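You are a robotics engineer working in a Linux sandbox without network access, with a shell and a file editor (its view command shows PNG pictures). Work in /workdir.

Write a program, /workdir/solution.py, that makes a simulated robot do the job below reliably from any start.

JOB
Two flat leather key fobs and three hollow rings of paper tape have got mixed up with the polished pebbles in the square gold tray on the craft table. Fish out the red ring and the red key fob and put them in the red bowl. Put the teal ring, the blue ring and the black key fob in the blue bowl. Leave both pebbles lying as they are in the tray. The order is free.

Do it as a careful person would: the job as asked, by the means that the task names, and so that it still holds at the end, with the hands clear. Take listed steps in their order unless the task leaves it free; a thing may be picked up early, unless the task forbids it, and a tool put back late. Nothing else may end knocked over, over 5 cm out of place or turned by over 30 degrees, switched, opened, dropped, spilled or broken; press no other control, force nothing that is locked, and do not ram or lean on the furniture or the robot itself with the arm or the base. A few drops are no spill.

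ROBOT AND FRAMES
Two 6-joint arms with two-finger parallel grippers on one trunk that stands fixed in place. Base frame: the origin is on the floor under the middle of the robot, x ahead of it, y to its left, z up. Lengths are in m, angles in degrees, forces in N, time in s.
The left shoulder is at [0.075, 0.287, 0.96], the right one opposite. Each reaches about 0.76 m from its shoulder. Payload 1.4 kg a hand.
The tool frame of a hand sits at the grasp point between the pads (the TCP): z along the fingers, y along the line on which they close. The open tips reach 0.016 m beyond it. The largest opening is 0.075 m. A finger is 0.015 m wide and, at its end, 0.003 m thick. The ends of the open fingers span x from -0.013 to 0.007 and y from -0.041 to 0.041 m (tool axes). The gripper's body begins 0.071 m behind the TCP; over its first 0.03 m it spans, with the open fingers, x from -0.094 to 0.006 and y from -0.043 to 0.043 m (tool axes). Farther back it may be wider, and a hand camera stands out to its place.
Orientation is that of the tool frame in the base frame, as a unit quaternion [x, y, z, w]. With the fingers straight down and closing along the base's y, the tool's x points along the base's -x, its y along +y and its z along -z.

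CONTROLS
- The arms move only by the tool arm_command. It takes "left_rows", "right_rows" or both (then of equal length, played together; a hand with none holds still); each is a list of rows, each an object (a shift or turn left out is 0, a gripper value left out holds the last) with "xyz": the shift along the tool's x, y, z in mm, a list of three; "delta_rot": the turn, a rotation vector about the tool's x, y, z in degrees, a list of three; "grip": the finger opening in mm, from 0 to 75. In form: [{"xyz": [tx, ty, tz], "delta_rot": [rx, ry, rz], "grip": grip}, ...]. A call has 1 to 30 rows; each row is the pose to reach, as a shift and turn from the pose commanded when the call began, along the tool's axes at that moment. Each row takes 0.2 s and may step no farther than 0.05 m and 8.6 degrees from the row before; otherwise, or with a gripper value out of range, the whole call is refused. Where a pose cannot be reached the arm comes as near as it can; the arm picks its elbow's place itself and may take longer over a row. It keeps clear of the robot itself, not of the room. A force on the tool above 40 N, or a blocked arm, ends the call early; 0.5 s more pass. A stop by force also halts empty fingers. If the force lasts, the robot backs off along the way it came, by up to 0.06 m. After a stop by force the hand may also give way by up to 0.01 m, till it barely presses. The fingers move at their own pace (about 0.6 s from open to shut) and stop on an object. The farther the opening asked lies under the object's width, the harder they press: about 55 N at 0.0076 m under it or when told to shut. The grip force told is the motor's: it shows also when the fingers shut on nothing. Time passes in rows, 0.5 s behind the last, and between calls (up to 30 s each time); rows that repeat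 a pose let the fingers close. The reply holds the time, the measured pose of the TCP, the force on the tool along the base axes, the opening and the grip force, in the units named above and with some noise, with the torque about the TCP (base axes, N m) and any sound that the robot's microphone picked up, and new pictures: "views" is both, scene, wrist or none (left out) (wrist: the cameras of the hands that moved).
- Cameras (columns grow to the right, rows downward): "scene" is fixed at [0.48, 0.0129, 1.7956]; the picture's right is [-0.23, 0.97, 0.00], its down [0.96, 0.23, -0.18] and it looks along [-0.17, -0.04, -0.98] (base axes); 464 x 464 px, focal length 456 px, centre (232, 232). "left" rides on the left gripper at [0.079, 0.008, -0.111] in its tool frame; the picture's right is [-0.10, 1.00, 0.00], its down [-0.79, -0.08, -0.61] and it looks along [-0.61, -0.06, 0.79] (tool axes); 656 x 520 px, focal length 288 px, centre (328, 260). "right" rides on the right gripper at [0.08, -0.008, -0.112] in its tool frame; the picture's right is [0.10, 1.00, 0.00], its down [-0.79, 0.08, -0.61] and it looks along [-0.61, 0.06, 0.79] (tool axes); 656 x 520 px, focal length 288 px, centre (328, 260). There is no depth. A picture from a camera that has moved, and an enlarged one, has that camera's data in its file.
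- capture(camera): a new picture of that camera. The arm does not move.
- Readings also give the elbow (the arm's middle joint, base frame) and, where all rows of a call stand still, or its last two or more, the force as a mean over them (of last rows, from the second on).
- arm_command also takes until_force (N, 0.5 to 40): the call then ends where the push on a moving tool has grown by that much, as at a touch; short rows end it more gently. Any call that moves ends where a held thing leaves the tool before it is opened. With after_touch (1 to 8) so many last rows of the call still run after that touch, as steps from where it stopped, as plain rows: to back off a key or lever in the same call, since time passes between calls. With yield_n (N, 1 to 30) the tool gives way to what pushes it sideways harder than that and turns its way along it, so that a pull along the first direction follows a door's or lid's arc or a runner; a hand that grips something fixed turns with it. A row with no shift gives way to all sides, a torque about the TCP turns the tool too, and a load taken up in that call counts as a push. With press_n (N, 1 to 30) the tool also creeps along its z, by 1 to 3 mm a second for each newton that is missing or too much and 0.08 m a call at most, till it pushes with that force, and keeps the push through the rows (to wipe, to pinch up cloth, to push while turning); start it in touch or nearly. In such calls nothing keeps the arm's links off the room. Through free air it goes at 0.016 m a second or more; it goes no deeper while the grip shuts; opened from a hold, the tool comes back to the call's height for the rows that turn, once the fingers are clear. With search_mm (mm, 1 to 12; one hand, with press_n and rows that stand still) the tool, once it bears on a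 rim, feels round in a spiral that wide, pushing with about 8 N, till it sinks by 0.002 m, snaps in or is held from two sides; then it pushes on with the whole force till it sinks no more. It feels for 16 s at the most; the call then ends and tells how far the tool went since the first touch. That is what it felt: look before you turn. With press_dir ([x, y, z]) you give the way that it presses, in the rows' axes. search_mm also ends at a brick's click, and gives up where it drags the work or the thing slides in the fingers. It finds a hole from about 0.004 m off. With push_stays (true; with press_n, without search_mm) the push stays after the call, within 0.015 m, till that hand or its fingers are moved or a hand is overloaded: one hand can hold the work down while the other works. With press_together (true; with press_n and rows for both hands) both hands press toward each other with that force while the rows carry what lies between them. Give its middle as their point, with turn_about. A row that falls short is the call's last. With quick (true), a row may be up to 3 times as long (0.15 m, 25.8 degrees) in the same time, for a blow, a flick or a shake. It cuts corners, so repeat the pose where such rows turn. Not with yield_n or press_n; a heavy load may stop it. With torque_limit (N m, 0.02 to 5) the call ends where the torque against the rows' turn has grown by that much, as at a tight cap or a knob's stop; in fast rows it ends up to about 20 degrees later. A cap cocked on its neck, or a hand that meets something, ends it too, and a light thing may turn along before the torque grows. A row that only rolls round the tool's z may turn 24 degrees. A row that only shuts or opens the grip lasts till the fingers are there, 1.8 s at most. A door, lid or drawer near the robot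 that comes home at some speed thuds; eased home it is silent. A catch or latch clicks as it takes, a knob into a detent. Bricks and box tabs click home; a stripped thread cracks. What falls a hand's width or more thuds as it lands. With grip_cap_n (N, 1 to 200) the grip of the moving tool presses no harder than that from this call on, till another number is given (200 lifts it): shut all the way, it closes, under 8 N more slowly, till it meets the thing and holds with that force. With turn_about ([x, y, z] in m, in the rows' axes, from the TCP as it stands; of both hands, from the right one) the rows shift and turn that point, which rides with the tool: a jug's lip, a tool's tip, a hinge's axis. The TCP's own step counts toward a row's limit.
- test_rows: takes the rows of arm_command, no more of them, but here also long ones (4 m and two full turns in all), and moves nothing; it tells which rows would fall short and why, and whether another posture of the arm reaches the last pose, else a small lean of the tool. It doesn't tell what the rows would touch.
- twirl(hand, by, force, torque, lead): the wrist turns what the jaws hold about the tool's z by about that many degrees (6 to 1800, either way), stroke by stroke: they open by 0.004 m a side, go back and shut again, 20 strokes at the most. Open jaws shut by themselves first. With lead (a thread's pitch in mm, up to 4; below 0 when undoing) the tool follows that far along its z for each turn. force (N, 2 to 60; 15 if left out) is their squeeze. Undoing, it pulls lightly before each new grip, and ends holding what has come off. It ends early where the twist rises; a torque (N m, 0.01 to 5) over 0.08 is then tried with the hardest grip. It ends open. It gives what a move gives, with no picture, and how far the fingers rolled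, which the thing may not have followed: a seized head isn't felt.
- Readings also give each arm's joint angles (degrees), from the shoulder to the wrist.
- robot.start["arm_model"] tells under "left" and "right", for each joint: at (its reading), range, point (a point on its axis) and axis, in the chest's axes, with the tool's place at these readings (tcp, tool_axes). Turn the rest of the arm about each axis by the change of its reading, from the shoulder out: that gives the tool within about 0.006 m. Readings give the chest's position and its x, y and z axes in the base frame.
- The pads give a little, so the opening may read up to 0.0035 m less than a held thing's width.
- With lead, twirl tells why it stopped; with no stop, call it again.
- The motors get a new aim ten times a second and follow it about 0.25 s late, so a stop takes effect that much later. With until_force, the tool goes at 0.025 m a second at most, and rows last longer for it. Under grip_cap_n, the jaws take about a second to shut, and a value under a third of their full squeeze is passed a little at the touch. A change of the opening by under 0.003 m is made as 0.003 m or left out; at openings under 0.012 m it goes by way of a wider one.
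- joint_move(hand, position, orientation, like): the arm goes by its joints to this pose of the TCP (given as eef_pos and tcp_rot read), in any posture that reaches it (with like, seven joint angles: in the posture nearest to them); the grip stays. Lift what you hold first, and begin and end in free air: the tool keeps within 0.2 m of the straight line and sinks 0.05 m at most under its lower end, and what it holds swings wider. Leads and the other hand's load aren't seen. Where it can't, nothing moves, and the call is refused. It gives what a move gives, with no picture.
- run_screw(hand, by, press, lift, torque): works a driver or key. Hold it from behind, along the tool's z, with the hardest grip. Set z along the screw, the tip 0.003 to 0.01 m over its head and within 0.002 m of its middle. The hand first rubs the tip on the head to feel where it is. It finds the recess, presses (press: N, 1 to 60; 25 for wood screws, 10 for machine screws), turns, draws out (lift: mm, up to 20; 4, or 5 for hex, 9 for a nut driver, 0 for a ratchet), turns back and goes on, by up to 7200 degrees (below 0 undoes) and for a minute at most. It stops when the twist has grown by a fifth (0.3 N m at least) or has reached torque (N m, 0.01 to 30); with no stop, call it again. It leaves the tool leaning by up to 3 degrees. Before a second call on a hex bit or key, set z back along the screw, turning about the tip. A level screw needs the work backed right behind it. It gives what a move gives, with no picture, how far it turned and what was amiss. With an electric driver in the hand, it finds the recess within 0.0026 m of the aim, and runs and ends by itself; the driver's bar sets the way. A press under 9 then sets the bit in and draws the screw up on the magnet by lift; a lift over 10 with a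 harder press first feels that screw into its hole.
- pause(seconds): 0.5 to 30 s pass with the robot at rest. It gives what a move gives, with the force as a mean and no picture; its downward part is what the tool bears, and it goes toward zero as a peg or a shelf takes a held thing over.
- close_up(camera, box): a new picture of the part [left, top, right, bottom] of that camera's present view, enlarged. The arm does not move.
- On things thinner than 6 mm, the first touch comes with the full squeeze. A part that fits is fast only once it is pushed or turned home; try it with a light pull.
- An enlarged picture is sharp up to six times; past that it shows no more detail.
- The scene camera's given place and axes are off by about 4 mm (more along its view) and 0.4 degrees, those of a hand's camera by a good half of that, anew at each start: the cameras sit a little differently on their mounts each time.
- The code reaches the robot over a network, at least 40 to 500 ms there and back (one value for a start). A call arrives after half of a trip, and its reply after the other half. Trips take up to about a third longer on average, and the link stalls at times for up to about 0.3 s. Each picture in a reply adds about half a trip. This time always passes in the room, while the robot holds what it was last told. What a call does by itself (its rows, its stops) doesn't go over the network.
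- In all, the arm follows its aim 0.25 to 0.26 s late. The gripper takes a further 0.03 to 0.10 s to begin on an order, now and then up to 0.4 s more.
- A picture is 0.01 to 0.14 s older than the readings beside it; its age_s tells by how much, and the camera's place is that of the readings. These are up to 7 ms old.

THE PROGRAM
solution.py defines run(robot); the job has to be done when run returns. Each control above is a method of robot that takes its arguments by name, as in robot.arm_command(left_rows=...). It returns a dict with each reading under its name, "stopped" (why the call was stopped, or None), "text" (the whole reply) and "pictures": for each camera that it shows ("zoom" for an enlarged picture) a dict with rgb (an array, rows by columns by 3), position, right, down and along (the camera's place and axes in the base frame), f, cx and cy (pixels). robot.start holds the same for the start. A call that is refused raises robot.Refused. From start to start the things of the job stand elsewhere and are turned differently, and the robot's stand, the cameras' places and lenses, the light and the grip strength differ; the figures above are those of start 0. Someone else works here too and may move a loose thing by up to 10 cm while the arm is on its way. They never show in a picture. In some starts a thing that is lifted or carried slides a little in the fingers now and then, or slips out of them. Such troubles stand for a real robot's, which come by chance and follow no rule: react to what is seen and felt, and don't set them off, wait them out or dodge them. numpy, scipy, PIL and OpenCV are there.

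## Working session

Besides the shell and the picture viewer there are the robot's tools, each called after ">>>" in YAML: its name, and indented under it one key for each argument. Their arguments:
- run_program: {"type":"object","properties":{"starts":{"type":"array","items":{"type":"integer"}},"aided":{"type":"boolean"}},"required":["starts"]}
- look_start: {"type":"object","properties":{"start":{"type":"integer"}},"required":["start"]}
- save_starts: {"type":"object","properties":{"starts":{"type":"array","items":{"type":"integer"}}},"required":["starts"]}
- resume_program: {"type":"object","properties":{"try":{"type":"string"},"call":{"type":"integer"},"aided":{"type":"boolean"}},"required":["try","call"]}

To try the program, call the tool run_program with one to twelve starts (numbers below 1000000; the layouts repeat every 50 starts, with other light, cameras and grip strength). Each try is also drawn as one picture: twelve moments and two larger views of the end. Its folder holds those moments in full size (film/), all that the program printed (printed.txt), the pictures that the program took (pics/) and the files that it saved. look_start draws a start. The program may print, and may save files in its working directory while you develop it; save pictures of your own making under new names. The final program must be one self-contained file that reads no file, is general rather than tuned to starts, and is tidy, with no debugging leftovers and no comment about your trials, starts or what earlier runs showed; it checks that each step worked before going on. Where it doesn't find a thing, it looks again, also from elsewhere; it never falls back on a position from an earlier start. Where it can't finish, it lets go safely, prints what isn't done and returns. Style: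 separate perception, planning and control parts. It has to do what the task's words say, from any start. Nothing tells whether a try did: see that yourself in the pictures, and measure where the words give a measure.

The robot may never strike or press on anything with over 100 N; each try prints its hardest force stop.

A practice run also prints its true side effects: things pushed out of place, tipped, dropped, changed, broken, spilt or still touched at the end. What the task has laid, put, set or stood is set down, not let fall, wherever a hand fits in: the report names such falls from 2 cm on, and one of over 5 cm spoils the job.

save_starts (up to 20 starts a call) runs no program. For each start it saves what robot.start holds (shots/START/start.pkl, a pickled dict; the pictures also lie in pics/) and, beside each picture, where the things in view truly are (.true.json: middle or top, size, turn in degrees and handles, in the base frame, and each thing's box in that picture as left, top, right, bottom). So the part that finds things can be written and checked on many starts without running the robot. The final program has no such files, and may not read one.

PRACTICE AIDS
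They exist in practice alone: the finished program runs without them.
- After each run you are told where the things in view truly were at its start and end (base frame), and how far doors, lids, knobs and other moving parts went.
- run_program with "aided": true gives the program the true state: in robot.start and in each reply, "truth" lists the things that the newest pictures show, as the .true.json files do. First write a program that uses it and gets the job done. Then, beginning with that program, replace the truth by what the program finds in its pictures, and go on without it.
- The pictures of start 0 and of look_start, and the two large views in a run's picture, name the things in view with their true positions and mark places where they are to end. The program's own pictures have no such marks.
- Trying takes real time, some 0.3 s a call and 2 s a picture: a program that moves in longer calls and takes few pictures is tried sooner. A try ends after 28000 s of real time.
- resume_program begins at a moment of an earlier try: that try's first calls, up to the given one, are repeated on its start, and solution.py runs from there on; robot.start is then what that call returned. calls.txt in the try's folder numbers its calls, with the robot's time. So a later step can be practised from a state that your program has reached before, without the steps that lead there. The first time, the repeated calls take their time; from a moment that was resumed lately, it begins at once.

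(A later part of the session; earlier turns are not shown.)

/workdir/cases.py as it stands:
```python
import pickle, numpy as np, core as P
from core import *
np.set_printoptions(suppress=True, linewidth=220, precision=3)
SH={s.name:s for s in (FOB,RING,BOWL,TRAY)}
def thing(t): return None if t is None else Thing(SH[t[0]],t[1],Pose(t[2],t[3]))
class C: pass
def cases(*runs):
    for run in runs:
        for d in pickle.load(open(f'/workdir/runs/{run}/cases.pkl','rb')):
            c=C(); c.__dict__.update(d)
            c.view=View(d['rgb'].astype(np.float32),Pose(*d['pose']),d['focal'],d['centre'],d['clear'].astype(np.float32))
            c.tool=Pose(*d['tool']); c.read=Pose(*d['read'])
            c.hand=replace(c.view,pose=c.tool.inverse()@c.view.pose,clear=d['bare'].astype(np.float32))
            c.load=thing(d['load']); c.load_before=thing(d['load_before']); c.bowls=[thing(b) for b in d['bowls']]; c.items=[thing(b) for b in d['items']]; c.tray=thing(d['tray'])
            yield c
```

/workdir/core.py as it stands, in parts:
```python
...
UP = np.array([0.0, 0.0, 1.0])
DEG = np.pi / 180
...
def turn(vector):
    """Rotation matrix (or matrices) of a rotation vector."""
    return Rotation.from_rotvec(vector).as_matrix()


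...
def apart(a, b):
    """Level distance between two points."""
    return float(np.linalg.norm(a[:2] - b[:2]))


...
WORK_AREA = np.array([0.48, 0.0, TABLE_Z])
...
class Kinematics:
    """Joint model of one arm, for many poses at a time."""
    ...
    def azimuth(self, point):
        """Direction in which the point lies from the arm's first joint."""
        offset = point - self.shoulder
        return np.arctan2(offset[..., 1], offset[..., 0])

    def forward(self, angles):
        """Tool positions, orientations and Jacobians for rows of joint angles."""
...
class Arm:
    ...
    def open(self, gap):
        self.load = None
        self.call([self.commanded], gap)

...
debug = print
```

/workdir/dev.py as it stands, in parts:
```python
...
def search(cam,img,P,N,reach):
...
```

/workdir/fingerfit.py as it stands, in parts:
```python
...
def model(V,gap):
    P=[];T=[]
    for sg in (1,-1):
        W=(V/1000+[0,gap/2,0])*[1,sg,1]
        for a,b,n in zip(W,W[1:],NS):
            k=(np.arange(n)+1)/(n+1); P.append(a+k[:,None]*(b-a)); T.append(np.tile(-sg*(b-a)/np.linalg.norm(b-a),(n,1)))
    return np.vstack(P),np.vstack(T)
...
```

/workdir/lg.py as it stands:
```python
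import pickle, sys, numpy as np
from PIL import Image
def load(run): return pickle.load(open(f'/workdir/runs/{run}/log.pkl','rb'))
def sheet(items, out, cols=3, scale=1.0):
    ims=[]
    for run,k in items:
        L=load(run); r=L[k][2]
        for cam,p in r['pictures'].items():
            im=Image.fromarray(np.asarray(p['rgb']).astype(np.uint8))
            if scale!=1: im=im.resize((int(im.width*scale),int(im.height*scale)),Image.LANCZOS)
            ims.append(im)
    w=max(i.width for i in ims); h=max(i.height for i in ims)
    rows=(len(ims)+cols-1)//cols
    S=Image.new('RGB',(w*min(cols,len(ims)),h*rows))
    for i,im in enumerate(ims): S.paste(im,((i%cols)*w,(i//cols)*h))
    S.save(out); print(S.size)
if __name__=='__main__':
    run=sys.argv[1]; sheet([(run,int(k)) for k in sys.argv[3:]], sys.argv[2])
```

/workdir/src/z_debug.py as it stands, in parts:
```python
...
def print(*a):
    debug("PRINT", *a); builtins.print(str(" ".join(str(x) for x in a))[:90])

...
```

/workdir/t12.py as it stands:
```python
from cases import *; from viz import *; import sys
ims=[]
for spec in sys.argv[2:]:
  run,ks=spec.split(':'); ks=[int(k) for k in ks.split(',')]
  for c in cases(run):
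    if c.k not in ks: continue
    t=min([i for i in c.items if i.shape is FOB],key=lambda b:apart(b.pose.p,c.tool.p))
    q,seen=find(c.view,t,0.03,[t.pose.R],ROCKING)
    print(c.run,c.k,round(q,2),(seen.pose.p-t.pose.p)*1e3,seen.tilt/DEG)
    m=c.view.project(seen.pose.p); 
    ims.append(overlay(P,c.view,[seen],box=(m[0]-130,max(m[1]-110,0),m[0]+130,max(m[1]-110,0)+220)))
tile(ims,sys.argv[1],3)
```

View /workdir/view/a.png

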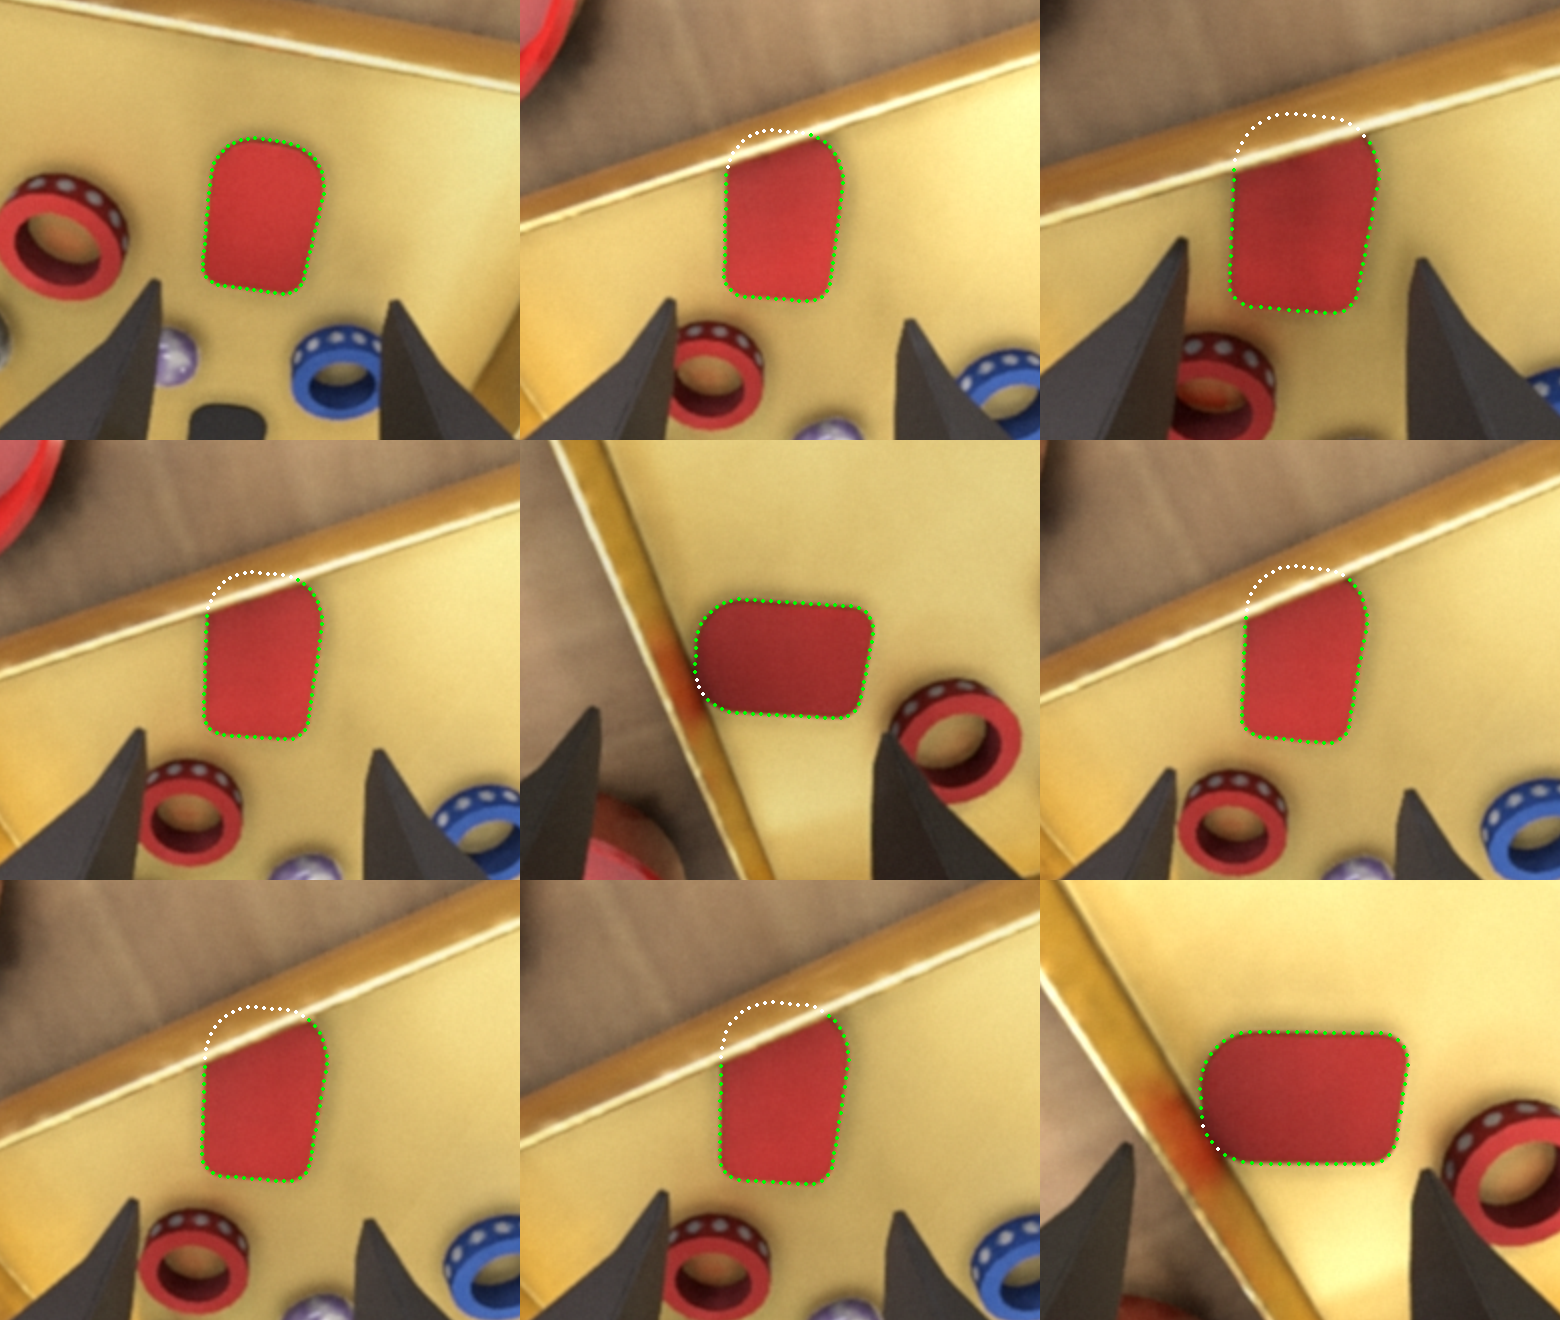

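```bash
cd /workdir && python3 t12.py view/a.png 006_start7:39,44,61,64,80,84,161,169,173; python3 - <<'EOF'
from lg import *
L=load('006_start7')
print([(k,n,kw.get('box')) for k,(n,kw,r) in enumerate(L[:80]) if n in('capture','close_up')])
sheet([('006_start7',k) for k in (34,55,76)],'view/b.png')
EOF
```

```text
006_start7 39 0.63 [-6.85   3.097 10.859] 5.644829857058789
006_start7 44 0.5 [1.937 0.007 3.073] 2.2909908606609797
006_start7 61 0.62 [-2.13   4.298  1.754] 3.9549966798030187
006_start7 64 0.62 [ 1.601 -9.882 -5.191] 3.627414972139025
006_start7 80 0.56 [ 1.007 -3.255 -0.367] 5.887196950874274
006_start7 84 0.56 [-0.03   0.839  3.447] 6.312666940001709
006_start7 161 0.0 [28.604 13.865 10.453] 5.789013100809132
006_start7 169 0.61 [16.769  5.354 -2.972] 1.0243244924888595
[(3, 'capture', None), (4, 'close_up', [198, 143, 387, 332]), (5, 'close_up', [214, 335, 303, 424]), (6, 'close_up', [286, 93, 367, 174]), (7, 'close_up', [150, 246, 367, 464]), (8, 'close_up', [226, 32, 427, 234]), (33, 'capture', None), (34, 'close_up', [198, 143, 387, 332]), (35, 'close_up', [214, 336, 302, 424]), (36, 'close_up', [286, 93, 367, 174]), (37, 'close_up', [150, 246, 367, 464]), (54, 'capture', None), (55, 'close_up', [199, 139, 388, 328]), (56, 'close_up', [214, 335, 303, 424]), (57, 'close_up', [286, 93, 367, 174]), (58, 'close_up', [150, 246, 367, 464]), (59, 'close_up', [226, 32, 427, 234]), (75, 'capture', None), (76, 'close_up', [199, 139, 388, 328]), (77, 'close_up', [214, 335, 303, 424]), (78, 'close_up', [286, 93, 367, 174])]
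(1392, 464)
```

View /workdir/view/a.png

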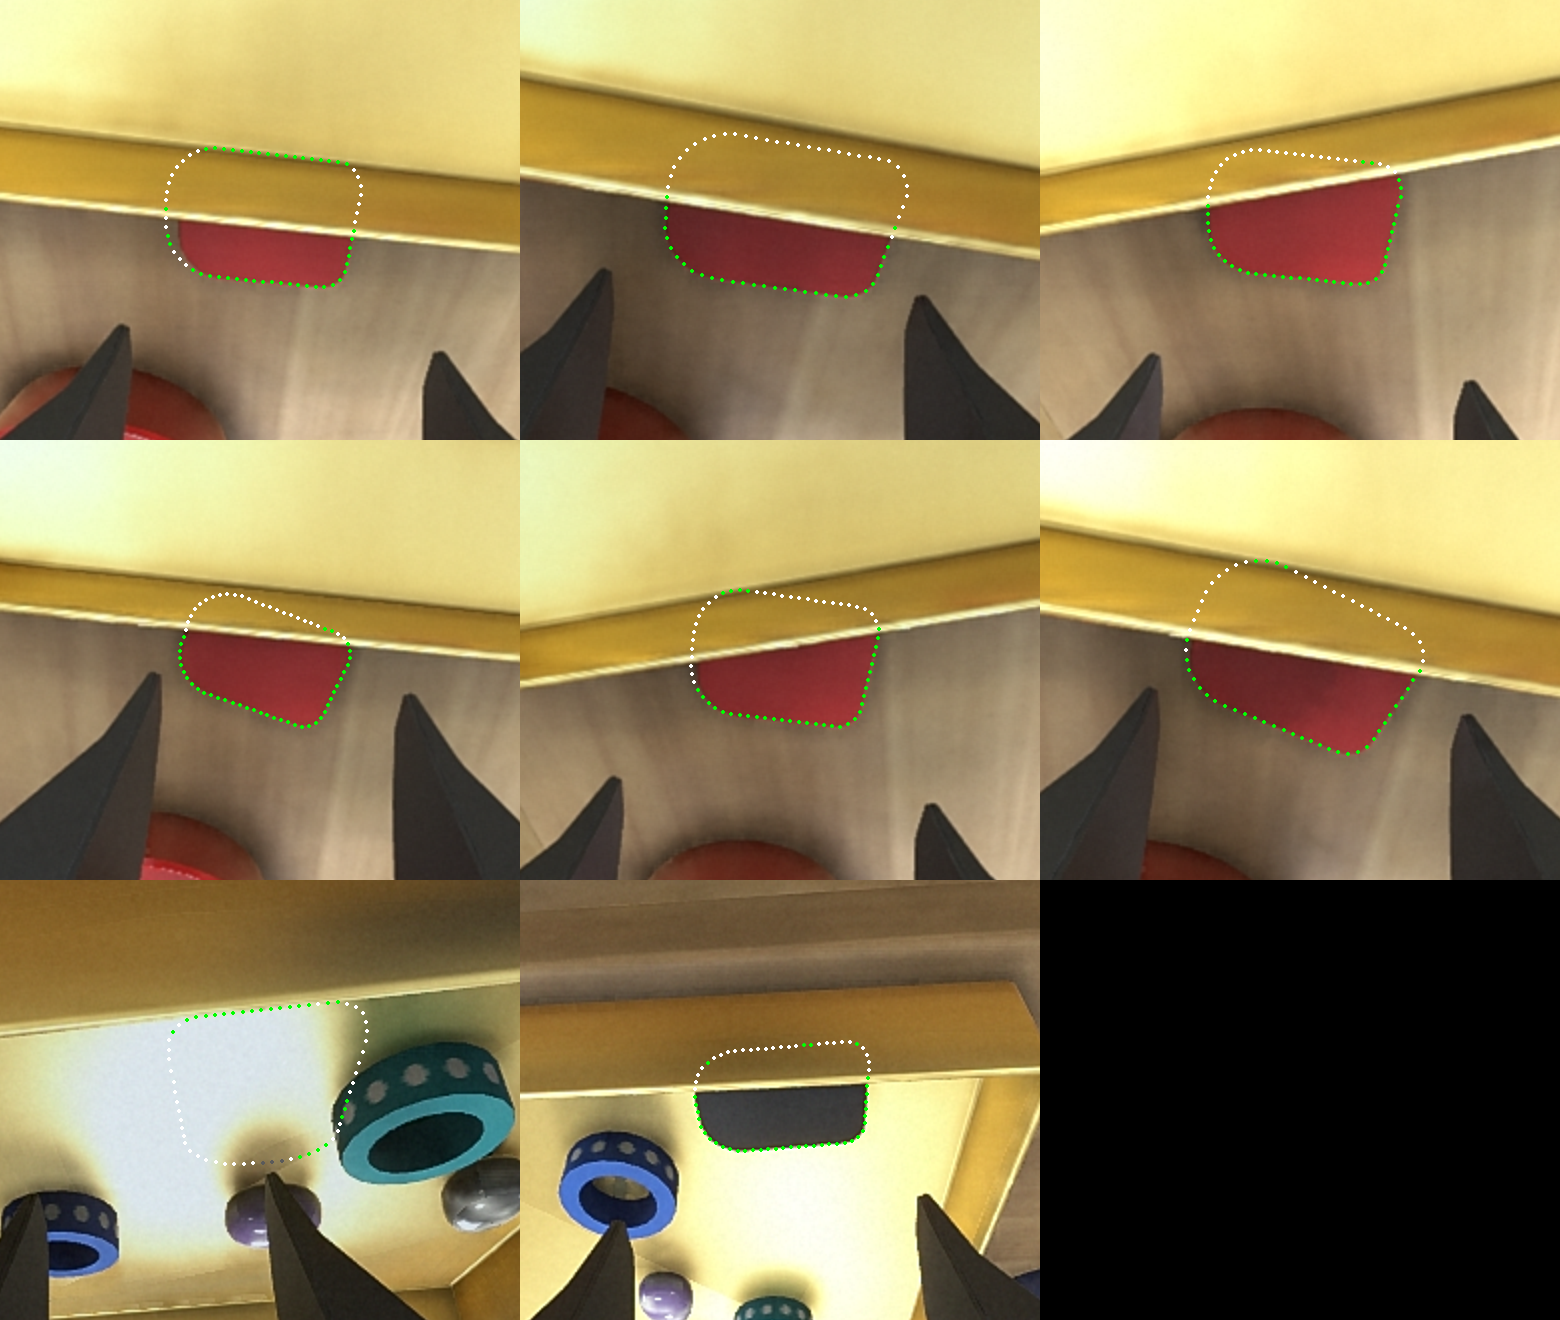

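View /workdir/view/b.png

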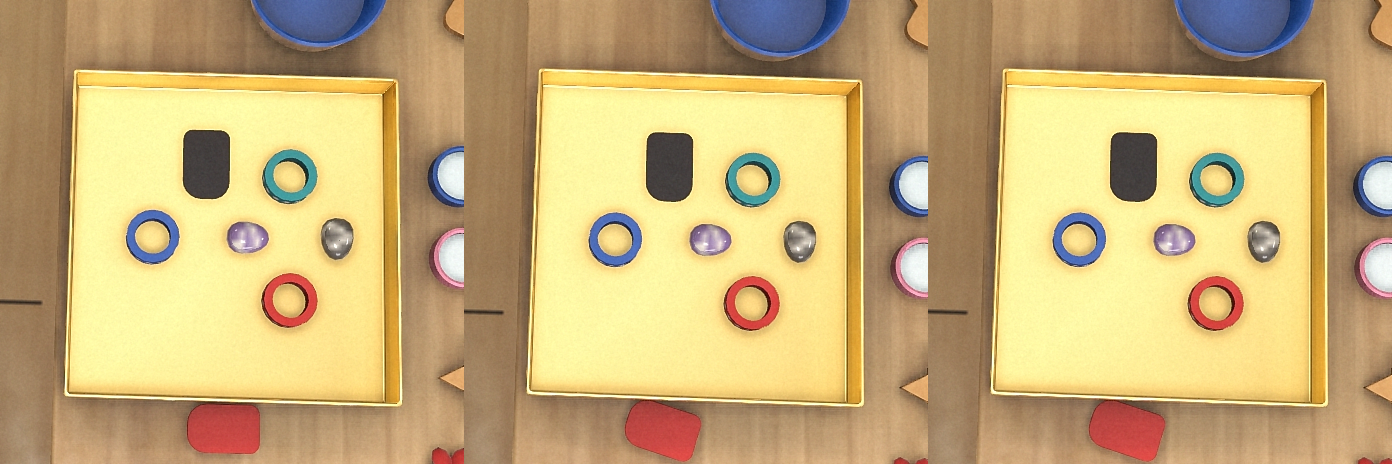

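```bash
cd /workdir && cat > errs.py <<'EOF'
import re, numpy as np, pickle, glob, os
from lg import load; from core import *
def sightings(run):
    L=load(run); out={'left':[],'right':[]}; k=None; ok=True
    for line in open(f'runs/{run}/debug.txt'):
        m=re.search(r"\[log (\d+) \['(left|right)'\]",line)
        if m: k,side=int(m[1]),m[2]; ok=True; marks=0
        m=re.search(r"^    seen ([\d.]+) .* tilt (\d+)",line)
        if m: ok=float(m[1])>0.85 and int(m[2])<10
        m=re.search(r"support \[(.*?)\]",line)
        if m and min(map(float,m[1].split()[:1]))<0.85: ok=False
        m=re.search(r"moved \[(.*?)\]",line)
        if m and max(abs(float(x)) for x in m[1].split())>4: ok=False
        m=re.search(r"error \[(.*?)\] \[(.*?)\]",line)
        if m and ok:
            e=np.r_[np.array(m[1].split(),float)/1e3,np.array(m[2].split(),float)*DEG]
            r=L[k][2]; q=np.radians(r[f'{side}_joint angles'])
            out[side].append((k,q,np.array(r[f'{side}_eef_pos']),Rotation.from_quat(r[f'{side}_tcp_rot']).as_matrix(),e))
    res=[]
    for side in out:
        K=Kinematics(L[0][2],side); model=L[0][2]['arm_model'][side]; js=[k for k,a in enumerate(model['axis']) if any(a)]
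        if out[side]:
            q=np.array([s[1][js] for s in out[side]]); p,R,J=K.forward(q)
            res.append(dict(run=run,side=side,k=[s[0] for s in out[side]],q=q,J=J,p=np.array([s[2] for s in out[side]]),R=np.array([s[3] for s in out[side]]),e=np.array([s[4] for s in out[side]]),az=K.azimuth(p),shoulder=K.shoulder))
    return res
if __name__=='__main__':
    D=[]
    for d in sorted(glob.glob('runs/00[6-9]_*')+glob.glob('runs/0[1-9]?_*')):
        if os.path.exists(d+'/debug.txt'): D+=sightings(os.path.basename(d))
    pickle.dump(D,open('errs.pkl','wb')); print(len(D),sum(len(d['k']) for d in D))
EOF
python3 errs.py; cat > t13.py <<'EOF'
import pickle, numpy as np; from core import *
np.set_printoptions(suppress=True, linewidth=220, precision=1)
D=pickle.load(open('errs.pkl','rb')); U=np.repeat([1e3,1/DEG],3)
for d in D:
    W=np.array([1/1.5e-3]*3+[1/(0.5*DEG)]*3)
    # joint offsets + constant shift + constant turn of the survey
    def H(i): return np.c_[d['J'][i]*2*DEG, np.r_[np.eye(3),np.zeros((3,3))]*0.006]
    A=np.vstack([H(i)*W[:,None] for i in range(len(d['k']))]); y=(d['e']*W).ravel()
    x=np.linalg.solve(A.T@A+np.eye(A.shape[1]),A.T@y); r=((y-A@x).reshape(-1,6)/W)*U
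    print(d['run'],d['side'],len(r),'offsets',x[:6]*2,'shift',x[6:]*6,'res',r.std(0),'raw',(d['e']*U).std(0))
d=[d for d in D if d['run']=='006_start7' and d['side']=='left'][0]
for k,q,e,J in zip(d['k'],d['q'],d['e'],d['J']): print(k,q/DEG,e*U,np.linalg.solve(J,e)/DEG)
EOF
python3 t13.py
```

```text
12 119
006_start1 left 12 offsets [ 0.8 -0.7  1.7 -2.3  3.  -2.7] shift [  1.4 -17.6   5.1] res [0.5 0.9 0.5 0.2 0.2 0.3] raw [2.6 2.3 1.  0.9 0.9 0.4]
006_start1 right 8 offsets [ 0.1 -1.7  1.9 -0.2  0.6 -3.8] shift [10.4 -6.2 -2.6] res [1.1 0.9 0.9 0.3 0.4 0.5] raw [2.5 2.  0.8 0.3 0.5 0.5]
006_start3 left 12 offsets [0.7 0.  0.7 0.  2.3 1.2] shift [9.4 0.2 2.6] res [0.4 0.7 0.8 0.5 0.2 0.1] raw [0.7 1.4 1.2 0.6 0.7 0.2]
006_start3 right 8 offsets [-0.4  0.6 -0.8  1.9  0.9  3. ] shift [ 9.   0.8 -0.1] res [1.  1.8 0.6 0.5 0.3 0.3] raw [0.9 3.6 1.5 0.9 0.2 0.3]
006_start4 left 12 offsets [-1.1  0.7 -0.4 -0.7 -2.1 -1.5] shift [-11.7  -3.1   2.4] res [0.6 2.1 1.4 0.3 0.2 0.2] raw [1.  2.3 2.2 0.3 0.4 0.2]
006_start4 right 8 offsets [-0.5 -0.4  0.8  1.6 -1.  -1.1] shift [ 2.2 -2.2  0.2] res [1.2 1.8 0.9 0.5 0.1 0.2] raw [1.6 4.  1.2 0.7 0.2 0.2]
006_start5 left 13 offsets [ 0.4 -1.6  2.1 -2.2  0.6 -0.6] shift [ -5.6 -13.2  -0.1] res [0.4 0.8 1.1 0.3 0.2 0.8] raw [0.5 0.6 0.7 0.4 0.2 0.7]
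006_start5 right 8 offsets [ 0.  -1.7  2.1  0.7 -0.9 -3.9] shift [  5.2 -10.6  -3.9] res [1.1 1.6 1.2 0.4 0.2 0.2] raw [1.8 3.  1.1 0.4 0.3 0.2]
006_start6 left 11 offsets [-0.7  0.6 -1.   0.1 -1.4  0.1] shift [ 0.1 -0.6  0.1] res [1.  1.4 0.9 0.2 0.2 0.2] raw [0.9 1.8 1.3 0.2 0.4 0.2]
006_start6 right 8 offsets [0.5 0.7 0.  0.2 2.  0.4] shift [ 8.7 -3.5  4.1] res [1.9 3.1 0.8 0.3 0.3 0.3] raw [1.9 3.1 1.5 0.4 0.4 0.4]
006_start7 left 11 offsets [-0.7 -0.9  3.4 -7.6 -1.9 -0. ] shift [-13.4  -1.2   6.6] res [2.2 0.8 1.9 0.2 0.4 0.2] raw [3.5 3.9 3.3 0.8 0.6 0.3]
006_start7 right 8 offsets [-0.5  0.2 -0.2  2.4 -1.2  3.3] shift [ 8.8 -5.8 -1.2] res [1.8 1.6 1.  0.2 0.2 0.5] raw [1.5 4.7 2.1 1.  0.5 0.3]
157 [ 28.9  57.8  38.8  71.1  69.7 -58. ] [  9.2 -10.2   0.8  -4.1  -3.7   0. ] [ -0.1  -4.9   9.8 -10.3  -1.8   0.3]
185 [13.8 50.2 54.5 53.4 93.4  3. ] [ 3.6 -5.   4.7 -3.  -4.9  0. ] [ -0.1  -6.   10.8 -10.2  -1.7   0.5]
192 [14.2 53.8 57.5 47.  93.3  2.9] [ 3.3 -2.9  4.7 -3.  -4.1  0.2] [-0.4 -4.9  8.9 -8.7 -1.8  0.5]
209 [30.7 53.6 49.7 46.9 97.1  7.6] [ 0.4 -9.1  4.5 -4.5 -3.8 -0.1] [  0.2  -6.4  12.4 -11.4  -1.6   1.1]
213 [30.5 58.9 51.4 40.1 98.1  7.7] [ 0.4 -9.8  5.2 -4.2 -3.2 -0.5] [ 0.2 -5.   9.8 -9.5 -1.9  0.8]
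220 [14.7 51.1 58.6 41.2 94.8  3. ] [ 1.4 -4.2  7.4 -2.7 -4.5 -0.2] [-0.1 -5.5  9.8 -9.3 -1.4  0.5]
224 [14.2 51.4 63.2 34.9 93.7  2.8] [-0.2 -4.4  9.  -2.8 -4.5 -0.6] [-0.1 -5.5  9.7 -9.2 -1.7  0.2]
240 [40.  60.2 34.6 69.4 91.7 -1. ] [  5.5 -15.   -2.1  -4.8  -2.9   0.4] [  0.3  -5.6  11.6 -11.3  -1.6   1.1]
244 [40.6 54.7 52.5 56.6 91.7 -0.3] [ -1.2 -13.4   2.2  -4.8  -2.9   0.3] [ 0.6 -5.1  9.4 -9.6 -1.4  1.4]
255 [14.  59.2 39.8 66.8 92.8  3.2] [ 9.6 -6.1 -1.6 -3.  -3.6  0. ] [-0.3 -3.6  7.5 -8.1 -2.   0.2]
259 [14.4 54.  53.4 56.2 93.6  3.4] [ 5.3 -4.   1.9 -3.  -4.1  0.1] [-0.4 -4.7  8.7 -8.7 -1.9  0.3]
```

```bash
cd /workdir && cat > t14.py <<'EOF'
import pickle, numpy as np; from core import *
np.set_printoptions(suppress=True, linewidth=220, precision=1)
D=pickle.load(open('errs.pkl','rb')); U=np.repeat([1e3,1/DEG],3)
def report(name,R):
    R=np.array(R)*U; p=np.linalg.norm(R[:,:3],axis=1); r=np.linalg.norm(R[:,3:],axis=1)
    print(name,'pos rms %.1f p90 %.1f max %.1f | z max %.1f| rot rms %.2f max %.1f'%(np.sqrt((p**2).mean()),np.quantile(p,.9),p.max(),np.abs(R[:,2]).max(),np.sqrt((r**2).mean()),r.max()))
def nearest(d,i): return min(range(i-1,-1,-1),key=lambda j:round(apart(d['p'][j],d['p'][i]),2)) if apart(d['p'][i],d['p'][i-1])>0.03 else i-1
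R=[]
for d in D:
    for i in range(1,len(d['k'])):
        j=nearest(d,i); e=d['e'][j].copy(); e[3:]=turn((d['az'][i]-d['az'][j])*UP)@e[3:]; R.append(d['e'][i]-e)
report('now',R)
for sb in ([1,1.5,2,3,2,3],[.5,1,1,3,3,3],[2]*6,[.7,2,2,4,3,3]):
  for ss in (0.006,0.01):
   for sc in (0,0.01):
    for res in ('nearest','last','none'):
        R=[]
        for d in D:
            W=np.array([1/1.5e-3]*3+[1/(0.5*DEG)]*3)
            def H(i): return np.c_[d['J'][i]*np.array(sb)*DEG, np.r_[np.eye(3),np.zeros((3,3))]*[ss,ss,ss/3], np.r_[(d['p'][i]-WORK_AREA)*(1,1,0),0,0,0]*sc]
            for i in range(1,len(d['k'])):
                A=np.vstack([H(j)*W[:,None] for j in range(i)]); y=(d['e'][:i]*W).ravel()
                x=np.linalg.solve(A.T@A+np.eye(A.shape[1]),A.T@y); j=nearest(d,i) if res=='nearest' else i-1
                R.append(d['e'][i]-H(i)@x-(res!='none')*(d['e'][j]-H(j)@x))
        report(f'{sb} {ss} {sc} {res}',R)
EOF
python3 t14.py
```

```text
now pos rms 3.7 p90 6.9 max 12.6 | z max 6.3| rot rms 0.66 max 2.1
[1, 1.5, 2, 3, 2, 3] 0.006 0 nearest pos rms 3.1 p90 5.5 max 11.3 | z max 4.6| rot rms 0.61 max 1.7
[1, 1.5, 2, 3, 2, 3] 0.006 0 last pos rms 3.5 p90 5.8 max 9.1 | z max 6.3| rot rms 0.73 max 2.3
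[1, 1.5, 2, 3, 2, 3] 0.006 0 none pos rms 3.3 p90 5.1 max 9.6 | z max 4.0| rot rms 0.68 max 2.0
[1, 1.5, 2, 3, 2, 3] 0.006 0.01 nearest pos rms 3.1 p90 5.6 max 11.1 | z max 4.5| rot rms 0.61 max 1.7
[1, 1.5, 2, 3, 2, 3] 0.006 0.01 last pos rms 3.2 p90 5.3 max 9.1 | z max 6.1| rot rms 0.74 max 2.3
[1, 1.5, 2, 3, 2, 3] 0.006 0.01 none pos rms 3.2 p90 5.1 max 9.7 | z max 3.9| rot rms 0.68 max 2.0
[1, 1.5, 2, 3, 2, 3] 0.01 0 nearest pos rms 3.0 p90 5.1 max 11.2 | z max 4.4| rot rms 0.60 max 1.7
[1, 1.5, 2, 3, 2, 3] 0.01 0 last pos rms 3.3 p90 5.5 max 9.3 | z max 6.0| rot rms 0.73 max 2.3
[1, 1.5, 2, 3, 2, 3] 0.01 0 none pos rms 3.2 p90 5.0 max 9.5 | z max 3.9| rot rms 0.68 max 2.0
[1, 1.5, 2, 3, 2, 3] 0.01 0.01 nearest pos rms 3.0 p90 5.3 max 11.0 | z max 4.3| rot rms 0.61 max 1.7
[1, 1.5, 2, 3, 2, 3] 0.01 0.01 last pos rms 3.1 p90 5.0 max 9.3 | z max 5.9| rot rms 0.73 max 2.3
[1, 1.5, 2, 3, 2, 3] 0.01 0.01 none pos rms 3.0 p90 5.0 max 9.7 | z max 4.0| rot rms 0.68 max 2.0
[0.5, 1, 1, 3, 3, 3] 0.006 0 nearest pos rms 3.0 p90 5.2 max 11.0 | z max 4.3| rot rms 0.60 max 1.7
[0.5, 1, 1, 3, 3, 3] 0.006 0 last pos rms 3.4 p90 5.5 max 9.3 | z max 6.0| rot rms 0.73 max 2.3
[0.5, 1, 1, 3, 3, 3] 0.006 0 none pos rms 3.2 p90 4.8 max 9.6 | z max 3.9| rot rms 0.68 max 2.0
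[0.5, 1, 1, 3, 3, 3] 0.006 0.01 nearest pos rms 3.0 p90 5.4 max 10.9 | z max 4.3| rot rms 0.60 max 1.7
[0.5, 1, 1, 3, 3, 3] 0.006 0.01 last pos rms 3.1 p90 5.2 max 9.3 | z max 5.9| rot rms 0.74 max 2.3
[0.5, 1, 1, 3, 3, 3] 0.006 0.01 none pos rms 3.0 p90 5.1 max 9.6 | z max 3.9| rot rms 0.68 max 2.0
[0.5, 1, 1, 3, 3, 3] 0.01 0 nearest pos rms 3.0 p90 5.3 max 11.0 | z max 4.3| rot rms 0.60 max 1.7
[0.5, 1, 1, 3, 3, 3] 0.01 0 last pos rms 3.3 p90 5.5 max 9.4 | z max 5.8| rot rms 0.73 max 2.3
[0.5, 1, 1, 3, 3, 3] 0.01 0 none pos rms 3.2 p90 4.8 max 9.5 | z max 4.0| rot rms 0.69 max 2.0
[0.5, 1, 1, 3, 3, 3] 0.01 0.01 nearest pos rms 3.0 p90 5.3 max 10.8 | z max 4.2| rot rms 0.60 max 1.7
[0.5, 1, 1, 3, 3, 3] 0.01 0.01 last pos rms 3.0 p90 4.9 max 9.4 | z max 5.7| rot rms 0.73 max 2.3
[0.5, 1, 1, 3, 3, 3] 0.01 0.01 none pos rms 2.9 p90 4.8 max 9.5 | z max 4.0| rot rms 0.68 max 2.0
[2, 2, 2, 2, 2, 2] 0.006 0 nearest pos rms 3.3 p90 5.6 max 12.0 | z max 4.5| rot rms 0.61 max 1.7
[2, 2, 2, 2, 2, 2] 0.006 0 last pos rms 3.6 p90 6.3 max 12.0 | z max 6.2| rot rms 0.74 max 2.3
[2, 2, 2, 2, 2, 2] 0.006 0 none pos rms 3.5 p90 5.2 max 12.3 | z max 4.0| rot rms 0.69 max 2.0
[2, 2, 2, 2, 2, 2] 0.006 0.01 nearest pos rms 3.3 p90 5.7 max 11.9 | z max 4.4| rot rms 0.62 max 1.7
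[2, 2, 2, 2, 2, 2] 0.006 0.01 last pos rms 3.4 p90 5.6 max 11.9 | z max 6.1| rot rms 0.74 max 2.3
[2, 2, 2, 2, 2, 2] 0.006 0.01 none pos rms 3.4 p90 5.3 max 12.3 | z max 3.9| rot rms 0.69 max 2.0
[2, 2, 2, 2, 2, 2] 0.01 0 nearest pos rms 3.2 p90 5.8 max 11.2 | z max 4.4| rot rms 0.61 max 1.6
[2, 2, 2, 2, 2, 2] 0.01 0 last pos rms 3.5 p90 6.3 max 9.2 | z max 6.0| rot rms 0.73 max 2.3
[2, 2, 2, 2, 2, 2] 0.01 0 none pos rms 3.4 p90 5.4 max 9.6 | z max 3.8| rot rms 0.69 max 2.0
[2, 2, 2, 2, 2, 2] 0.01 0.01 nearest pos rms 3.1 p90 5.8 max 11.1 | z max 4.2| rot rms 0.61 max 1.6
[2, 2, 2, 2, 2, 2] 0.01 0.01 last pos rms 3.3 p90 5.7 max 9.3 | z max 5.8| rot rms 0.74 max 2.3
[2, 2, 2, 2, 2, 2] 0.01 0.01 none pos rms 3.2 p90 5.6 max 9.8 | z max 3.9| rot rms 0.68 max 2.0
[0.7, 2, 2, 4, 3, 3] 0.006 0 nearest pos rms 3.0 p90 5.2 max 11.4 | z max 4.6| rot rms 0.60 max 1.7
[0.7, 2, 2, 4, 3, 3] 0.006 0 last pos rms 3.4 p90 5.7 max 9.1 | z max 6.3| rot rms 0.73 max 2.3
[0.7, 2, 2, 4, 3, 3] 0.006 0 none pos rms 3.2 p90 5.1 max 9.7 | z max 4.0| rot rms 0.68 max 2.0
[0.7, 2, 2, 4, 3, 3] 0.006 0.01 nearest pos rms 3.0 p90 5.4 max 11.2 | z max 4.6| rot rms 0.61 max 1.7
[0.7, 2, 2, 4, 3, 3] 0.006 0.01 last pos rms 3.1 p90 5.4 max 9.1 | z max 6.3| rot rms 0.74 max 2.3
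[0.7, 2, 2, 4, 3, 3] 0.006 0.01 none pos rms 3.1 p90 5.1 max 9.9 | z max 4.0| rot rms 0.68 max 2.0
[0.7, 2, 2, 4, 3, 3] 0.01 0 nearest pos rms 3.0 p90 5.0 max 11.3 | z max 4.5| rot rms 0.60 max 1.7
[0.7, 2, 2, 4, 3, 3] 0.01 0 last pos rms 3.3 p90 5.6 max 9.4 | z max 6.1| rot rms 0.73 max 2.3
[0.7, 2, 2, 4, 3, 3] 0.01 0 none pos rms 3.2 p90 4.7 max 9.7 | z max 4.1| rot rms 0.68 max 2.0
[0.7, 2, 2, 4, 3, 3] 0.01 0.01 nearest pos rms 2.9 p90 5.2 max 11.2 | z max 4.4| rot rms 0.60 max 1.7
[0.7, 2, 2, 4, 3, 3] 0.01 0.01 last pos rms 3.0 p90 4.8 max 9.4 | z max 6.0| rot rms 0.73 max 2.3
[0.7, 2, 2, 4, 3, 3] 0.01 0.01 none pos rms 2.9 p90 4.8 max 9.8 | z max 4.1| rot rms 0.68 max 2.0
```

```bash
cd /workdir && python3 - <<'EOF'
from lg import *
for run,a,b in (('006_start5',19,28),('006_start7',23,32),('006_start1',19,32),('006_start5',67,75)):
    L=load(run); print(run)
    for k in range(a,b):
        n,kw,r=L[k]
        if n!='arm_command': continue
        rows=kw.get('right_rows') or kw.get('left_rows')
        print(' ',k,len(rows),'t %.1f'%r['clock'],r['right_eef_pos'],'gap',r['right_finger_gap'],'F',r['right_gripper_force'],r['right_force'],r['stopped'],[l for l in r['text'].splitlines() if 'sound' in l or 'heard' in l])
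EOF
```

```text
006_start5
  19 2 t 25.6 [0.4019, -0.0621, 0.8218] gap 0.058 F 0.4 [-0.7, 0.4, 4.9] None []
  20 1 t 27.8 [0.401, -0.0618, 0.8217] gap 0.0393 F 10.4 [-0.8, -0.1, 4.5] None []
  21 2 t 28.7 [0.401, -0.0618, 0.8217] gap 0.0393 F 10.4 [-0.5, -0.5, 4.6] None []
  22 6 t 30.8 [0.398, -0.0634, 0.8743] gap 0.0393 F 10.6 [0.8, 1.1, -1.3] None []
  23 2 t 31.9 [0.3961, -0.0653, 0.8783] gap 0.0393 F 10.7 [2.7, 2.5, -1.4] None []
  24 12 t 34.2 [0.4468, -0.1301, 0.8845] gap 0.0198 F 0.0 [3.3, 1.5, 1.8] stopped in row 6 (right hand): the held thing left the tool; the commanded pose is now the measured one []
  25 4 t 35.7 [0.4467, -0.13, 0.8843] gap 0.0 F 16.3 [2.7, 0.8, 1.5] None []
  26 1 t 36.6 [0.4468, -0.1302, 0.8843] gap 0.0199 F 0.0 [1.0, 0.3, -0.3] None []
  27 2 t 37.6 [0.4446, -0.1307, 0.8877] gap 0.0199 F 0.1 [-2.3, -0.6, -1.1] None []
006_start7
  23 2 t 28.5 [0.5056, -0.1043, 0.8219] gap 0.0579 F 0.1 [5.8, 2.8, 6.1] None []
  24 1 t 31.1 [0.5035, -0.1051, 0.8219] gap 0.0394 F 10.4 [-3.1, -0.7, 3.9] None []
  25 2 t 32.1 [0.5035, -0.1051, 0.8219] gap 0.0394 F 10.4 [-2.3, -0.8, 3.7] None []
  26 6 t 34.1 [0.5009, -0.1065, 0.8715] gap 0.0394 F 10.2 [1.2, 1.0, -2.1] None []
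  27 2 t 35.1 [0.4979, -0.1073, 0.8796] gap 0.0394 F 10.6 [-3.3, -0.4, -2.7] None []
  28 16 t 38.5 [0.4911, -0.2253, 0.8783] gap 0.0106 F 0.0 [6.3, 1.5, 0.6] stopped in row 8 (right hand): the held thing left the tool; the commanded pose is now the measured one []
  29 4 t 39.8 [0.491, -0.2252, 0.8781] gap 0.0 F 19.2 [0.1, 0.8, -0.2] None []
  30 1 t 40.8 [0.491, -0.2255, 0.8781] gap 0.02 F 0.1 [1.2, 0.4, 0.5] None []
  31 2 t 41.8 [0.4882, -0.2262, 0.8873] gap 0.02 F 0.0 [-2.7, -0.4, -1.9] None []
006_start1
  19 2 t 26.7 [0.3987, -0.1147, 0.8194] gap 0.058 F 0.0 [-2.4, -0.5, 4.5] None []
  20 2 t 27.7 [0.3988, -0.1148, 0.8193] gap 0.058 F 0.2 [-0.2, 0.7, 5.0] None []
  21 1 t 30.6 [0.3993, -0.1147, 0.8194] gap 0.0392 F 10.5 [1.5, 2.0, 5.4] None []
  22 2 t 31.6 [0.3993, -0.1148, 0.8194] gap 0.0392 F 10.0 [2.4, 2.7, 6.1] None []
  23 6 t 33.7 [0.3976, -0.1162, 0.8719] gap 0.0392 F 10.6 [2.6, 2.0, -1.2] None []
  24 15 t 37.3 [0.4685, -0.3315, 0.8833] gap 0.0392 F 10.3 [-4.4, 0.4, 0.0] None []
  25 1 t 38.0 [0.4685, -0.3315, 0.8833] gap 0.0392 F 10.3 [-5.1, 0.7, -0.4] None []
  26 2 t 39.2 [0.4768, -0.3351, 0.8711] gap 0.0392 F 10.2 [-4.9, 1.0, -1.2] None []
  27 3 t 40.4 [0.4795, -0.3379, 0.8503] gap 0.0392 F 9.9 [0.3, 0.2, 1.8] None []
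  28 1 t 41.2 [0.4795, -0.3379, 0.8503] gap 0.0392 F 10.5 [-0.3, -0.7, 0.2] None []
  29 4 t 42.7 [0.4749, -0.3374, 0.8344] gap 0.0392 F 10.5 [3.1, 0.1, 0.2] None []
  30 3 t 43.9 [0.4768, -0.3382, 0.8301] gap 0.0392 F 10.0 [1.8, 1.1, 1.6] None []
  31 2 t 44.9 [0.4764, -0.3371, 0.8279] gap 0.0392 F 10.4 [2.4, -0.4, 0.9] None []
006_start5
  67 1 t 109.6 [0.4373, -0.1011, 0.8192] gap 0.064 F 9.9 [-1.3, -0.4, 4.7] None []
  68 2 t 110.6 [0.4373, -0.1011, 0.8192] gap 0.064 F 9.7 [-0.4, 0.4, 5.8] None []
  69 6 t 112.8 [0.4337, -0.1039, 0.8648] gap 0.0464 F 0.0 [-3.3, -1.6, -1.3] None []
  70 2 t 114.0 [0.4311, -0.1047, 0.8688] gap 0.0283 F 0.1 [-6.2, -2.2, -2.3] None []
  71 8 t 116.2 [0.5036, -0.2103, 0.8685] gap 0.0 F 21.9 [-5.4, -1.4, 0.1] None []
  72 4 t 117.6 [0.5037, -0.2103, 0.8685] gap 0.0 F 22.7 [-4.1, -0.2, -0.1] None []
  73 1 t 118.6 [0.5046, -0.2099, 0.8685] gap 0.0199 F 0.0 [-3.2, -1.1, 0.0] None []
  74 2 t 119.6 [0.5031, -0.2101, 0.872] gap 0.0199 F 0.0 [2.1, 0.0, -0.5] None []
```

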